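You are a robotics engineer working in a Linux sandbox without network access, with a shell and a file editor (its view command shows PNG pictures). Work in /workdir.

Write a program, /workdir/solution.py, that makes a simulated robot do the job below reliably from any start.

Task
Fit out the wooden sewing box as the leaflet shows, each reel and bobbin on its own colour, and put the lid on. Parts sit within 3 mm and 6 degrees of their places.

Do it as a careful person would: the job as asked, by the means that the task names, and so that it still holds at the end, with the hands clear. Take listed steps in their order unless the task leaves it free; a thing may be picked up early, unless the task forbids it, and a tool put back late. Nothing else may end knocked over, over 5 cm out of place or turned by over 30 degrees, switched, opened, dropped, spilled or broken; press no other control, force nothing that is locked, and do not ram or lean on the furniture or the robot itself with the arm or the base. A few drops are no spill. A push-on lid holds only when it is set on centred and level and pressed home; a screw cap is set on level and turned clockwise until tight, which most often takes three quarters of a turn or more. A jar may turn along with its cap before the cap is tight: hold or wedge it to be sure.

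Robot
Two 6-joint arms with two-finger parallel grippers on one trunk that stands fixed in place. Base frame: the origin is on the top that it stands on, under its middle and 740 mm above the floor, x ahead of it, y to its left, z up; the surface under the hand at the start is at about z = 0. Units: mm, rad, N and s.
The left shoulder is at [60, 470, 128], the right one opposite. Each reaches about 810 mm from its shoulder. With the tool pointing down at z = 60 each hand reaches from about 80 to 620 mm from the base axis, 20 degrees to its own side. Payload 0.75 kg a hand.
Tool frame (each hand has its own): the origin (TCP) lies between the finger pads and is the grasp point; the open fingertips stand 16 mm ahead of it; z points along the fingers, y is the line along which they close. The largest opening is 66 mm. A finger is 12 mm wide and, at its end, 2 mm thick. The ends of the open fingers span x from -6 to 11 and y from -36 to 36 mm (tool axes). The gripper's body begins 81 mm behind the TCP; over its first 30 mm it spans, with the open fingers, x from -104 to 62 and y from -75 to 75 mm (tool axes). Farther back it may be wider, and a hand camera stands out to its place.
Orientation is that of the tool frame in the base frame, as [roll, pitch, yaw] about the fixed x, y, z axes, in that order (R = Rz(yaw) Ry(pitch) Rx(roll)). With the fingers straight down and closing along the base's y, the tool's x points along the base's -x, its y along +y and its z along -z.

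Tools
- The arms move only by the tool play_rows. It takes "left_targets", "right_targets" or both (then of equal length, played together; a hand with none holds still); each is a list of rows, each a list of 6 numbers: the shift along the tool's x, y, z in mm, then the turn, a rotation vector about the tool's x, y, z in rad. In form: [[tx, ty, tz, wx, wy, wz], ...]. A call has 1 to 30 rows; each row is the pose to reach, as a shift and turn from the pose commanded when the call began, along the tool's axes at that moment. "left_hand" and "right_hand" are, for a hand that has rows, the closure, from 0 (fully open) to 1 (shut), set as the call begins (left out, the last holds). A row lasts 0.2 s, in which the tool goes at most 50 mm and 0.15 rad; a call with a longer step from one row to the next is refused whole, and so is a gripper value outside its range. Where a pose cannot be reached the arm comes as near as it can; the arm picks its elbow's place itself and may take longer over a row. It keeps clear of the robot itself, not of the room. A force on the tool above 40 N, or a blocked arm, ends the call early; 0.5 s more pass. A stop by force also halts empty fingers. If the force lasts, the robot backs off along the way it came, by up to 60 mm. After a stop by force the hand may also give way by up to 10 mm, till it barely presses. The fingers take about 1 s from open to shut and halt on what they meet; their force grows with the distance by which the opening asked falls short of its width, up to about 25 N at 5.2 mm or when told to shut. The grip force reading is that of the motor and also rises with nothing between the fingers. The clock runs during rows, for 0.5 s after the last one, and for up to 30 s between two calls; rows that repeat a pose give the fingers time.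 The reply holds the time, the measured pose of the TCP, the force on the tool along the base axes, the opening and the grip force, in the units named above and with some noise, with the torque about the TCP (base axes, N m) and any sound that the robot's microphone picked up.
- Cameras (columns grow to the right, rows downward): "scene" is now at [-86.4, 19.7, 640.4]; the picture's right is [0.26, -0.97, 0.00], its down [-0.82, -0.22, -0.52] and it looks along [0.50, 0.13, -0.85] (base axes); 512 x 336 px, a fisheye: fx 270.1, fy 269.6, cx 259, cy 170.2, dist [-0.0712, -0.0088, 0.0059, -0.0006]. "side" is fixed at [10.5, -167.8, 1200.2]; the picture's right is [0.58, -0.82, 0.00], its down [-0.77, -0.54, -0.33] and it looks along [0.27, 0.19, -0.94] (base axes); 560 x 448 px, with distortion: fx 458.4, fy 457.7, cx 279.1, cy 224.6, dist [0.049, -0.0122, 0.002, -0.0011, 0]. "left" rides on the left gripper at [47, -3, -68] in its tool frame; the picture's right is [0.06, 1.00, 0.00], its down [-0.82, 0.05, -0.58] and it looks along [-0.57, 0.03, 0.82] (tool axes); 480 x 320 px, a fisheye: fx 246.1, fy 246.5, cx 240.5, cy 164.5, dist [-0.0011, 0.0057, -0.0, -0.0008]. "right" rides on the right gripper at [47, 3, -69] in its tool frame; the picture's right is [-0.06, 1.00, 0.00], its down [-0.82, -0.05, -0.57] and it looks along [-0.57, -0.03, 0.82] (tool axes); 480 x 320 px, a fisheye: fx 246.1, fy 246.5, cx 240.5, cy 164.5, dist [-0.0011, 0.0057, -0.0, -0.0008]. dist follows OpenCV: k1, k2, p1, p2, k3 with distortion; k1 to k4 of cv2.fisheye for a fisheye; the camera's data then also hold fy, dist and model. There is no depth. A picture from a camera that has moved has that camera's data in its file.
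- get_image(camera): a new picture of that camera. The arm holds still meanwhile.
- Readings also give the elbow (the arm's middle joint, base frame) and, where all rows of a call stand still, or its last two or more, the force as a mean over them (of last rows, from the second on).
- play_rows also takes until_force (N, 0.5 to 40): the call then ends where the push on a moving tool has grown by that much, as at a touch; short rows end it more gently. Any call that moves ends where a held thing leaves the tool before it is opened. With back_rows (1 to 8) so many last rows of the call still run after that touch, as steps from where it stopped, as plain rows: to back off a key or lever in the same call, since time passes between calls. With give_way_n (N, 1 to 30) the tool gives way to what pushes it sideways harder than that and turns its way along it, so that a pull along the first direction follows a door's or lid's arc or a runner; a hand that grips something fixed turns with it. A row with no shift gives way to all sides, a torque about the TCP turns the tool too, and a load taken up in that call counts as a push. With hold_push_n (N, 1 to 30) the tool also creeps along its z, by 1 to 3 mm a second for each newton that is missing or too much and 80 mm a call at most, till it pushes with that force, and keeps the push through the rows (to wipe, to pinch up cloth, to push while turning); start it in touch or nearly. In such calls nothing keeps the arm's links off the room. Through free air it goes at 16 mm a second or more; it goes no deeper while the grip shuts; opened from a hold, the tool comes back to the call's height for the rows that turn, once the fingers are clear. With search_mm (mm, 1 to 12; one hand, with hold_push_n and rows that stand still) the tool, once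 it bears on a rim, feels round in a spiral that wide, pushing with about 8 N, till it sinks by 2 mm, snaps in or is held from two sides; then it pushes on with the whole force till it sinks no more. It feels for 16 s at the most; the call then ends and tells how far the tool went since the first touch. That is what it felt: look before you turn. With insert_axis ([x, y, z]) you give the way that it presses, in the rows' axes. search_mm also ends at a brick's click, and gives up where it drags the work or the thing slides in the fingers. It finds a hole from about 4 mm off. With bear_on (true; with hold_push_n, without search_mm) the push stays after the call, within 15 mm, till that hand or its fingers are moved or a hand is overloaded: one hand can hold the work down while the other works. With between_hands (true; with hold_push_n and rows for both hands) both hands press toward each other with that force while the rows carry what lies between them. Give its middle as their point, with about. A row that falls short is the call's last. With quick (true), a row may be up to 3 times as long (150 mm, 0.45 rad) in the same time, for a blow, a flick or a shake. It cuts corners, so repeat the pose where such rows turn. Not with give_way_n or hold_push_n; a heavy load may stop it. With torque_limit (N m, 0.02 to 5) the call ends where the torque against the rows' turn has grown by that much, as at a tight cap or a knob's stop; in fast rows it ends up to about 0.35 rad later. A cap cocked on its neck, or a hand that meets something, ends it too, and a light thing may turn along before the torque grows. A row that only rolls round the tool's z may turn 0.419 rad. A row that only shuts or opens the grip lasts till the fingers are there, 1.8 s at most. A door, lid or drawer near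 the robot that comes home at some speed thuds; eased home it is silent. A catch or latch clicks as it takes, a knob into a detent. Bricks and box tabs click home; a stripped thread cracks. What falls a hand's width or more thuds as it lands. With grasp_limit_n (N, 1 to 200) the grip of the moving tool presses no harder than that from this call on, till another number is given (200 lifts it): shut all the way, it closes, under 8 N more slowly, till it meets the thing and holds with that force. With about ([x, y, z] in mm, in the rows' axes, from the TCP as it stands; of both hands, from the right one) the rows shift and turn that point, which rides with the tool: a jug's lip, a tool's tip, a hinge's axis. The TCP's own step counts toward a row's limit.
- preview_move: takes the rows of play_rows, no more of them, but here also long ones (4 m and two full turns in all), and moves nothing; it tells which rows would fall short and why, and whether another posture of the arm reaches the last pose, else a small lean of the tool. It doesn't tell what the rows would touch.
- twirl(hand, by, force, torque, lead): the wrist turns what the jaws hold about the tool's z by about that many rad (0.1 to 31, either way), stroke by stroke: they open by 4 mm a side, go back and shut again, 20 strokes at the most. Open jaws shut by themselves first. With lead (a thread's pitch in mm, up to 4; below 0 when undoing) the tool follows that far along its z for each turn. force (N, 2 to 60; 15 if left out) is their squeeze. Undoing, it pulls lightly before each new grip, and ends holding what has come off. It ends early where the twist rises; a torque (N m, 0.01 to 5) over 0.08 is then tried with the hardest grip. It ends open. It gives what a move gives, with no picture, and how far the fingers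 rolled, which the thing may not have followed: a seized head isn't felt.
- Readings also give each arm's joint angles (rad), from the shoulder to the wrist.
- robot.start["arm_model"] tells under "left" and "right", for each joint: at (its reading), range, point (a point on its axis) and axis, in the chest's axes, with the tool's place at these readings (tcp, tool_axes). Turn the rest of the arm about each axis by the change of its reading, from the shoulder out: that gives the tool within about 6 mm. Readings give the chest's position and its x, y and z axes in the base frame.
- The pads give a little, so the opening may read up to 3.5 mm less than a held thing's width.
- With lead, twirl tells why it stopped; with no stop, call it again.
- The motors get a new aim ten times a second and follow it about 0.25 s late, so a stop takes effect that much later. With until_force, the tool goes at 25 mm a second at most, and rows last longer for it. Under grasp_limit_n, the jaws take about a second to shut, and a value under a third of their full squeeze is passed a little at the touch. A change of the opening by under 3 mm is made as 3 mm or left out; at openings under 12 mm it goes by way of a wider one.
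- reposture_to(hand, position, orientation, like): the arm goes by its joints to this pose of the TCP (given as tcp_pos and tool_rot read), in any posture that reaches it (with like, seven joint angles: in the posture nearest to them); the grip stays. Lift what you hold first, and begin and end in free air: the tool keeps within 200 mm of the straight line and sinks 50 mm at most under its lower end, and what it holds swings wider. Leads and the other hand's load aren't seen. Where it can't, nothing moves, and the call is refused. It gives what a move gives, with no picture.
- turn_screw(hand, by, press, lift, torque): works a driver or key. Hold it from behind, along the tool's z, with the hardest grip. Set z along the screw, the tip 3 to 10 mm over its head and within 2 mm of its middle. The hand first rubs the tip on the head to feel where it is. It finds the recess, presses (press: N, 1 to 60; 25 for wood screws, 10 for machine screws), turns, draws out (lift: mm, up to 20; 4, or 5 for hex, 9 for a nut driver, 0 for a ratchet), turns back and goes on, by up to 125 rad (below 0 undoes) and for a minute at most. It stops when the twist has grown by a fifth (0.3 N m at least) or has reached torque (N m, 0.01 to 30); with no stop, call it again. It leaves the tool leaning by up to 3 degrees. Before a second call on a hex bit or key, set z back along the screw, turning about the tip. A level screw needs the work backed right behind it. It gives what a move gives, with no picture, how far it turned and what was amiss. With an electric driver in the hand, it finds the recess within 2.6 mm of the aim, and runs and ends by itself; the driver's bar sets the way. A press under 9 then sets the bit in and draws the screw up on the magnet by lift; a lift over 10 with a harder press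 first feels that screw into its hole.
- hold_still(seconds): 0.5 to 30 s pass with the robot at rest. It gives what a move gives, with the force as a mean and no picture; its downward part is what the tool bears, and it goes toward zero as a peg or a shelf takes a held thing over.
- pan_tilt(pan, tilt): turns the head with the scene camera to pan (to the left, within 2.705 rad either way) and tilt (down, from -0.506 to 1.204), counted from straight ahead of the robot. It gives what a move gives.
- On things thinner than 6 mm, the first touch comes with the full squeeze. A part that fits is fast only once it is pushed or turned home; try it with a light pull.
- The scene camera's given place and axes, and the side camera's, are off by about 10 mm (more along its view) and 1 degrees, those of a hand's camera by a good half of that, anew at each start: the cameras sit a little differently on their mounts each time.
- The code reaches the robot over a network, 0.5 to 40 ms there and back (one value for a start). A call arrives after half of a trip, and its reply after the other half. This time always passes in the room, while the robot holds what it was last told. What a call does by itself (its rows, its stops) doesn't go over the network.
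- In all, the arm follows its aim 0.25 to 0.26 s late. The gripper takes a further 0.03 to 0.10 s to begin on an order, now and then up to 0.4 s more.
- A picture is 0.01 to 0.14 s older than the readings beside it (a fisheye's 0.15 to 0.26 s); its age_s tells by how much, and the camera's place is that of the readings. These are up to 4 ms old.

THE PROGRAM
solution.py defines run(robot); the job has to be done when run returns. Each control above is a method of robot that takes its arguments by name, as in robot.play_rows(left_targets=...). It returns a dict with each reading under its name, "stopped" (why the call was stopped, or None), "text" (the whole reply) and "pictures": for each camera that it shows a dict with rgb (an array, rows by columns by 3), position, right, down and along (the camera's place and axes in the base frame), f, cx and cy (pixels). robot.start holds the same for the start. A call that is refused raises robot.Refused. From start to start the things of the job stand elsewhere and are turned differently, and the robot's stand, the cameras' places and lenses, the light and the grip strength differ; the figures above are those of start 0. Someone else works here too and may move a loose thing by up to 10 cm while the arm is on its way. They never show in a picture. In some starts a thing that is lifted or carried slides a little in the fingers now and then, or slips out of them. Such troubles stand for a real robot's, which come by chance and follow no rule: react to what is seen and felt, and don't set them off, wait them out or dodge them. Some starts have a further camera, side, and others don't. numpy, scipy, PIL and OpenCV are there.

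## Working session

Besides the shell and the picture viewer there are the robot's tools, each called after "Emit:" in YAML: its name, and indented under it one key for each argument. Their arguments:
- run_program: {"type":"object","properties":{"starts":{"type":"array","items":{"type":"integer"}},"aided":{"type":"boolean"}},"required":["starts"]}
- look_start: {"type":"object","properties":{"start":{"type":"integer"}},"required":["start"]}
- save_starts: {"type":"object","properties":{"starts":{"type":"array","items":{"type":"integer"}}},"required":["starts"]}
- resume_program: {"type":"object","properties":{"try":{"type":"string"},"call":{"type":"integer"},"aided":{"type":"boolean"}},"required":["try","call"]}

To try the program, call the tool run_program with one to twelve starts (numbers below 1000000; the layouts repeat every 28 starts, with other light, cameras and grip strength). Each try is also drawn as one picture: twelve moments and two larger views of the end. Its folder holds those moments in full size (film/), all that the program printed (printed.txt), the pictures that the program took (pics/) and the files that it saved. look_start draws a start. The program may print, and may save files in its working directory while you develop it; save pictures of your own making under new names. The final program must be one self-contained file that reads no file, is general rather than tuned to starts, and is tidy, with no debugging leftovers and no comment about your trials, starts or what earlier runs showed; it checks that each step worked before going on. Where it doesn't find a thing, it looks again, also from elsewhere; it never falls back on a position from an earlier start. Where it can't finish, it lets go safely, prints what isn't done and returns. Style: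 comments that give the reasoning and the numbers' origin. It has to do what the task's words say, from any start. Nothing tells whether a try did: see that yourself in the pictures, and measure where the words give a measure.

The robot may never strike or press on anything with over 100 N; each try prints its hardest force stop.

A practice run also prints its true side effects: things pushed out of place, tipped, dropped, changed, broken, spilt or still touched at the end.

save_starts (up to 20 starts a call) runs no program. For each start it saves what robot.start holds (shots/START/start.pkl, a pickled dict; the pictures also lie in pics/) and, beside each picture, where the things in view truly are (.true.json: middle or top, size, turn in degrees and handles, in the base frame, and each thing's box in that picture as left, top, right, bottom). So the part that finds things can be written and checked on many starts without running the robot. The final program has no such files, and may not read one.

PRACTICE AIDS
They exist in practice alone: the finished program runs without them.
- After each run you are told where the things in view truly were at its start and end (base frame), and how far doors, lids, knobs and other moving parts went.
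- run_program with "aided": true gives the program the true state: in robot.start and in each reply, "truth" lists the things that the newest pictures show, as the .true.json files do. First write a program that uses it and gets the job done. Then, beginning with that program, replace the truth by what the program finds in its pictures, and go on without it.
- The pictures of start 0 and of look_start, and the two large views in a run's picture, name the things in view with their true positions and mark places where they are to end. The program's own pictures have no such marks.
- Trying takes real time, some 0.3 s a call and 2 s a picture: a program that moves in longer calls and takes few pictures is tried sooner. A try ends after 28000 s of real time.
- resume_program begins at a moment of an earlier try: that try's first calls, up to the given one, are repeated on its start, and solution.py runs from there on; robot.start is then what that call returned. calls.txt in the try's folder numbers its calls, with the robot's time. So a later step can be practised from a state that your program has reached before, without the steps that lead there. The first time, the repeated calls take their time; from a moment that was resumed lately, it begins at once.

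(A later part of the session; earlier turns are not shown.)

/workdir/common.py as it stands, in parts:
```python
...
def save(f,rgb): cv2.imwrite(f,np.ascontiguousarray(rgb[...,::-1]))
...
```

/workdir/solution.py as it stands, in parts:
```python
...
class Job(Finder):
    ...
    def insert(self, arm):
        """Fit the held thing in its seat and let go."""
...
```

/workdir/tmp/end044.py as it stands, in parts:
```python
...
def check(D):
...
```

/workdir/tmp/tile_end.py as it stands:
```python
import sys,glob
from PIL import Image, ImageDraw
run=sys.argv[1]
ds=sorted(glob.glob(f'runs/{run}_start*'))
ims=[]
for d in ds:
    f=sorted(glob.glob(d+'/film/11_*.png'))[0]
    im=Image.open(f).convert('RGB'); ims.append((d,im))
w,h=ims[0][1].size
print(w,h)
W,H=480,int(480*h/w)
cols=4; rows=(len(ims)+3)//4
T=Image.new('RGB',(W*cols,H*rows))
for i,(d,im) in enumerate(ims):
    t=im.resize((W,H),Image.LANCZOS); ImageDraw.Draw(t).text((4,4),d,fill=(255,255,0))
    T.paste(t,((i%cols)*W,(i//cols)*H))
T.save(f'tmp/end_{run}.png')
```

```bash
cd /workdir && cat > tmp/end057.py <<'EOF'
import sys; sys.path.insert(0,'tmp')
from end044 import check
D={
249:[(269,23,172),(269,24,172),(225,30,82),(312,17,82),(370,-36),(279,-42),(156,-5),(246,2),(195,-10),(284,-4),(330,-30),(241,-36),(361,54),(188,80),(296,65),(254,69)],
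224:[(238,85,-5),(238,85,175),(282,81,85),(194,89,-95),(134,139),(225,149),(349,119),(259,109),(310,123),(221,112),(174,135),(263,147),(146,51),(323,33),(214,44),(255,40)],
226:[(269,54,-147),(269,54,33),(232,30,123),(305,78,123),(383,76),(319,12),(202,-42),(266,23),(235,-20),(298,43),(350,54),(287,-9),(319,138),(172,42),(262,102),(228,79)],
229:[(272,1,-92),(272,1,88),(270,-43,178),(274,46,178),(320,107),(335,18),(311,-108),(295,-19),(313,-68),(297,20),(318,68),(334,-20),(232,89),(225,-84),(228,22),(227,-18)],
231:[(192,-8,-84),(191,-8,96),(195,-52,-174),(187,36,-174),(225,103),(252,17),(246,-111),(218,-25),(242,-72),(214,13),(228,64),(256,-21),(137,76),(155,-100),(145,8),(150,-32)],
232:[(229,62,170),(229,62,-10),(186,69,-100),(273,54,80),(327,-1),(236,-4),(115,38),(206,41),(155,31),(244,34),(288,6),(199,4),(324,90),(150,121),(258,102),(218,108)],
233:[(241,6,32),(242,6,32),(279,29,122),(204,-18,122),(127,-14),(192,50),(310,100),(245,37),(276,79),(212,17),(160,7),(224,70),(191,-80),(340,15),(248,-42),(282,-21)],
234:[(319,-33,-172),(319,-33,8),(276,-39,98),(363,-27,98),(433,-62),(347,-93),(219,-91),(304,-60),(258,-86),(341,-55),(393,-68),(309,-98),(401,23),(226,-1),(334,14),(294,7)],
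235:[(206,35,93),(206,35,93),(204,79,3),(209,-9,-177),(168,-75),(144,13),(156,141),(180,53),(158,101),(182,15),(165,-35),(142,50),(254,-50),(245,126),(251,17),(248,57)],
236:[(377,55,-80),(377,55,-80),(385,12,-170),(369,99,10),(402,169),(436,85),(439,-44),(405,41),(432,-4),(399,78),(409,130),(442,48),(319,133),(349,-39),(330,66),(337,28)],
237:[(218,20,-5),(218,20,-5),(262,17,85),(174,24,85),(114,73),(204,84),(329,55),(240,43),(290,58),(201,47),(154,70),(242,81),(125,-18),(303,-32),(195,-23),(234,-26)],
238:[(262,41,-82),(262,41,98),(269,-3,-172),(256,85,-172),(290,154),(322,69),(321,-60),(290,26),(315,-20),(284,64),(296,115),(327,32),(205,123),(231,-53),(216,54),(222,15)],
}
check(D)
EOF
python tmp/end057.py; python tmp/tile_end.py 057; cmp solution.py runs/057_start249/solution.py && echo same; grep -n -i "note(\|TAG\[\|open(\|pickle\|start [0-9]\|trial" solution.py | head
```

```text
249 raw worst 1.6 (thimble)  refined worst 1.5 (needle)  pin 1.2 tape 0.4  divider angles [0, 0, 0] short sides -1.0
224 raw worst 2.2 (pin)  refined worst 1.6 (pin)  pin 1.6 tape 1.4  divider angles [0, 0, 0] short sides -1.0
226 raw worst 1.2 (tape)  refined worst 1.5 (tape)  pin 1.2 tape 1.5  divider angles [0, 0, 0] short sides -1.0
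229 raw worst 1.7 (pin)  refined worst 2.4 (pin)  pin 2.4 tape 1.2  divider angles [0, 0, 0] short sides -1.0
231 raw worst 2.4 (tape)  refined worst 2.3 (pin)  pin 2.3 tape 1.3  divider angles [0, 0, 0] short sides -1.0
232 raw worst 1.7 (thimble)  refined worst 1.2 (thimble)  pin 1.0 tape 0.7  divider angles [0, 0, 0] short sides -1.0
233 raw worst 2.4 (pin)  refined worst 2.1 (pin)  pin 2.1 tape 0.5  divider angles [0, 0, 0] short sides -1.0
234 raw worst 1.5 (thimble)  refined worst 0.9 (needle)  pin 0.6 tape 0.4  divider angles [0, 0, 0] short sides -1.0
235 raw worst 0.9 (needle)  refined worst 1.0 (needle)  pin 0.7 tape 0.5  divider angles [0, 0, 0] short sides -1.0
236 raw worst 1.2 (pin)  refined worst 1.5 (pin)  pin 1.5 tape 0.2  divider angles [0, 0, 0] short sides -1.0
237 raw worst 2.4 (pin)  refined worst 2.2 (pin)  pin 2.2 tape 1.3  divider angles [0, 0, 0] short sides -1.0
238 raw worst 1.5 (pin)  refined worst 1.5 (pin)  pin 1.5 tape 0.9  divider angles [0, 0, 0] short sides -1.0
640 400
same
```

View /workdir/tmp/end_057.png

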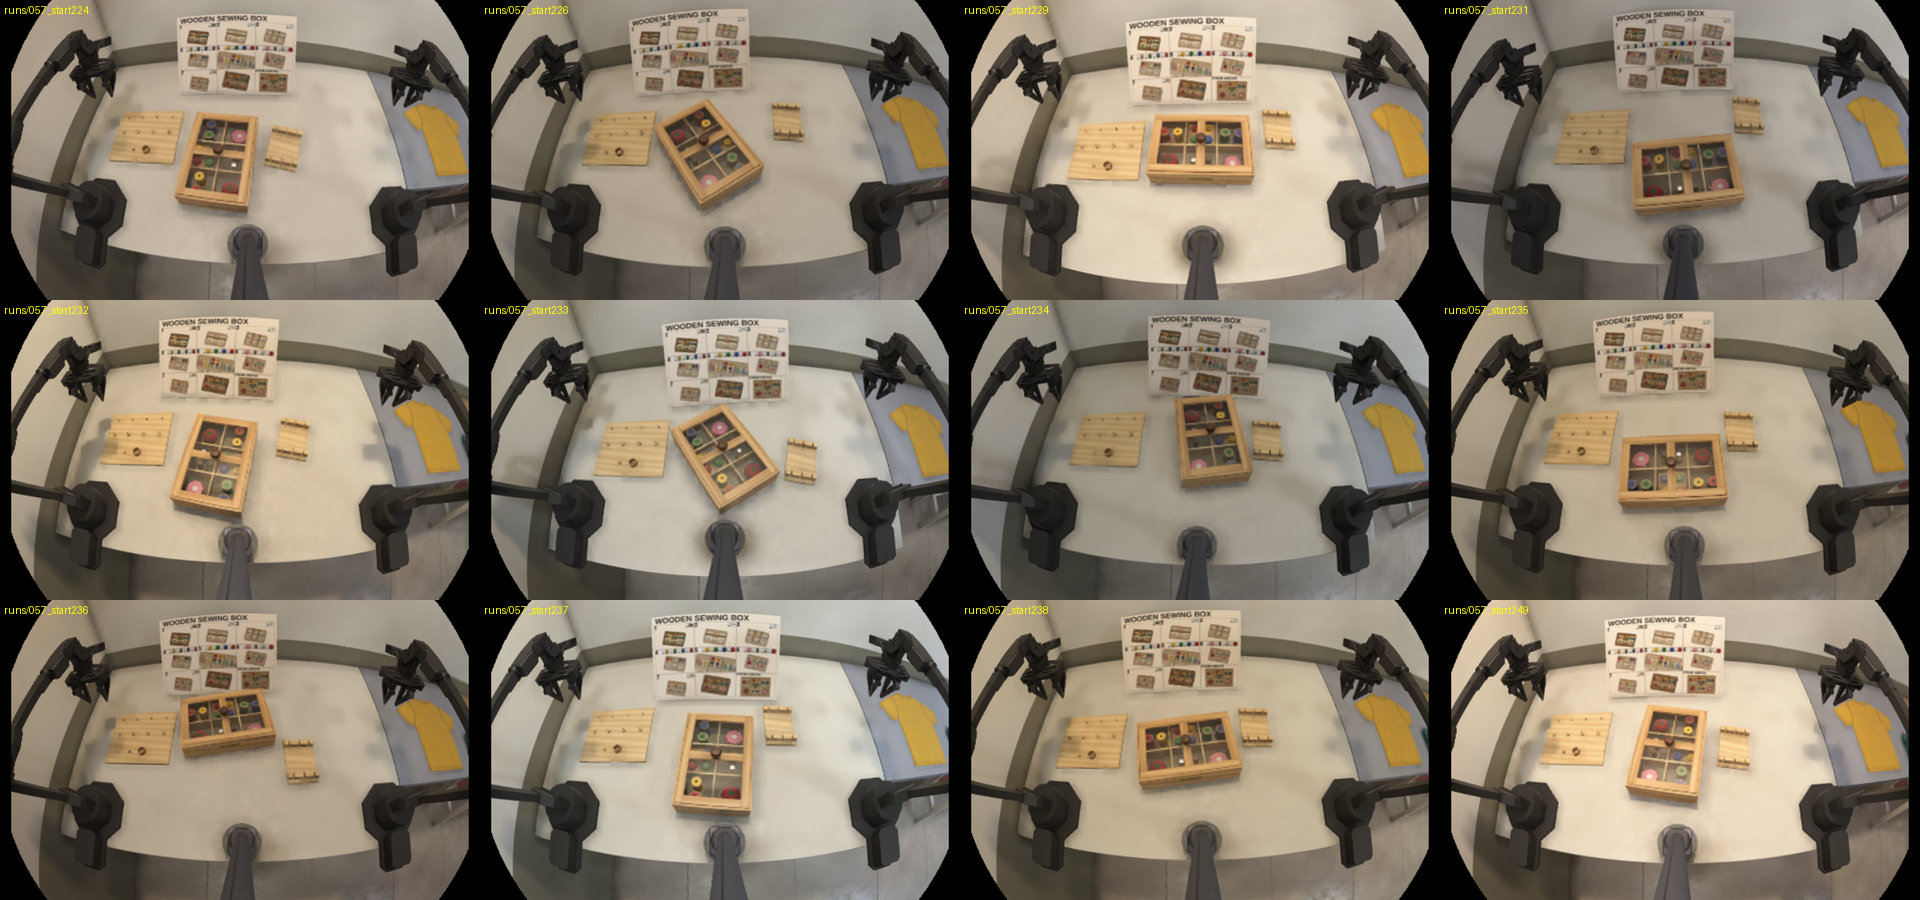

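```bash
cd /workdir && python - <<'EOF'
import glob,numpy as np
from PIL import Image,ImageDraw
ims=[]
for d in sorted(glob.glob('runs/057_start*')):
    fs=sorted([f for f in glob.glob(d+'/pics/*.png') if 'left' in f or 'right' in f],key=lambda f:int(f.split('/')[-1].split('_')[0]))
    im=Image.open(fs[-1]).convert('RGB').rotate(180);ImageDraw.Draw(im).text((4,4),d[-3:],fill='yellow');ims.append(np.array(im))
Image.fromarray(np.vstack([np.hstack(ims[i:i+4]) for i in (0,4,8)])).save('tmp/lids057.png')
EOF
cmp solution.py final.py && echo "solution.py is the tested final"
```

```text
solution.py is the tested final
```

View /workdir/tmp/lids057.png

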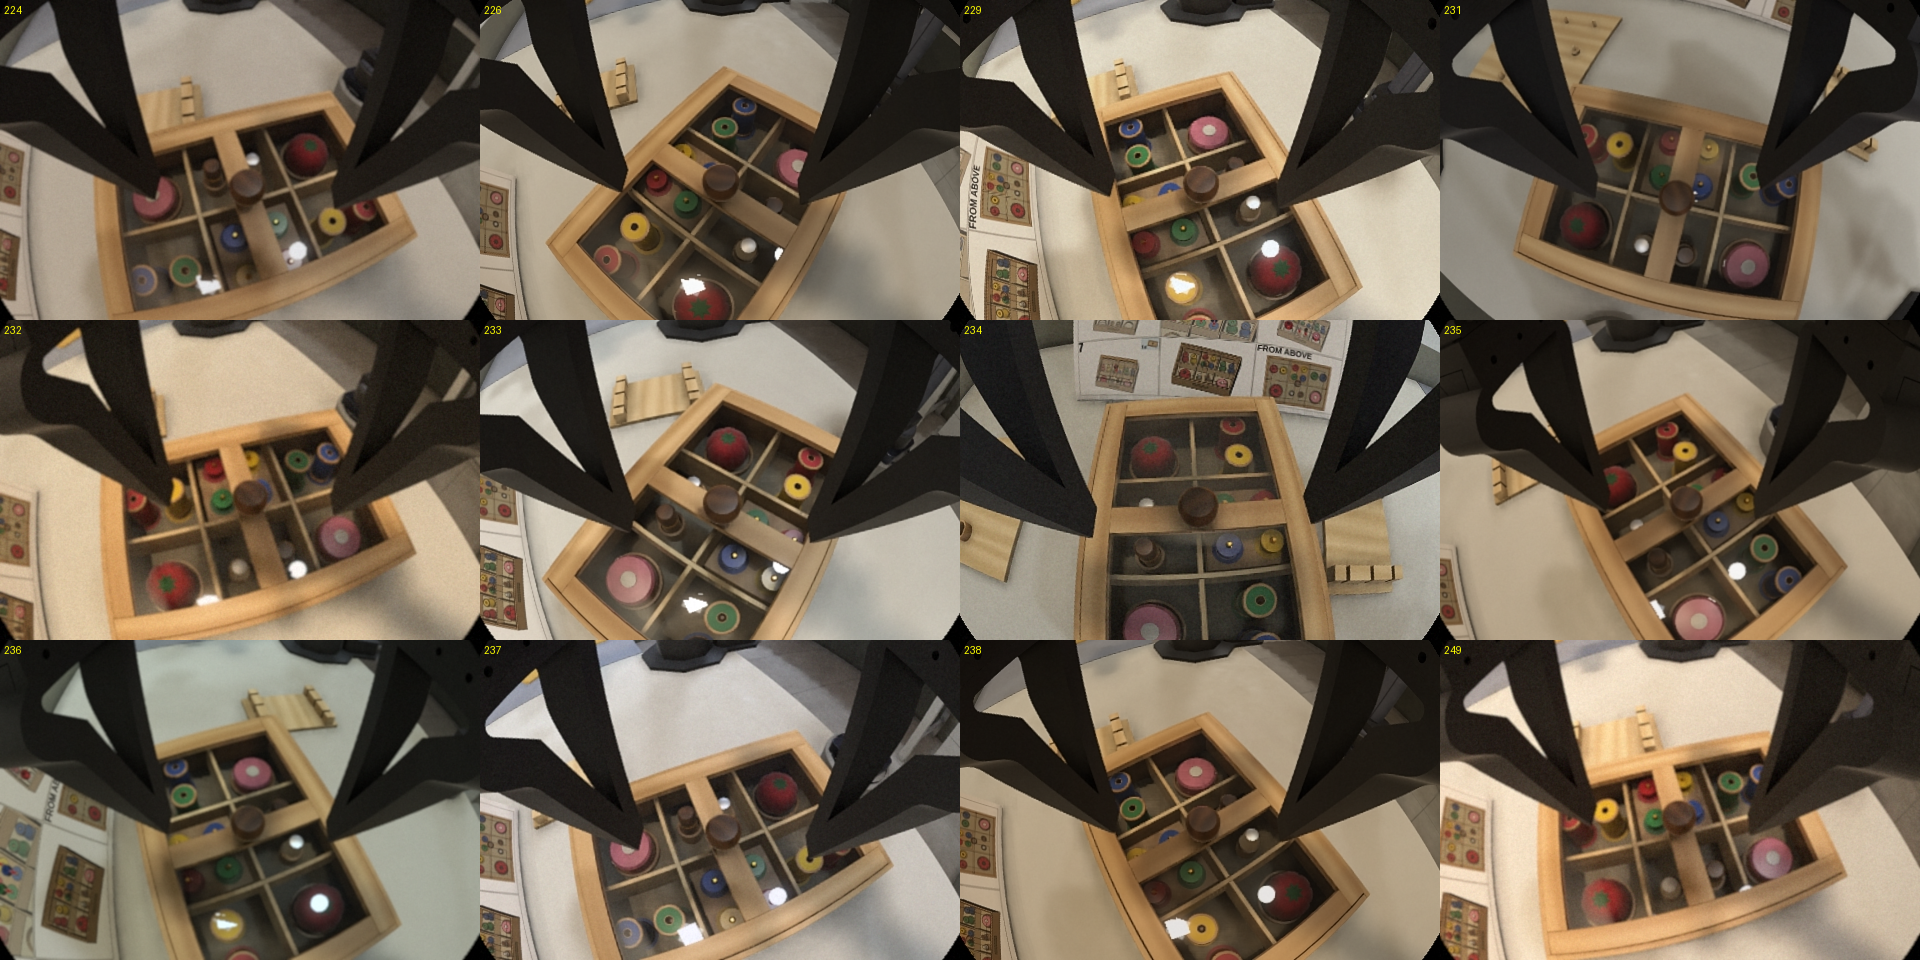

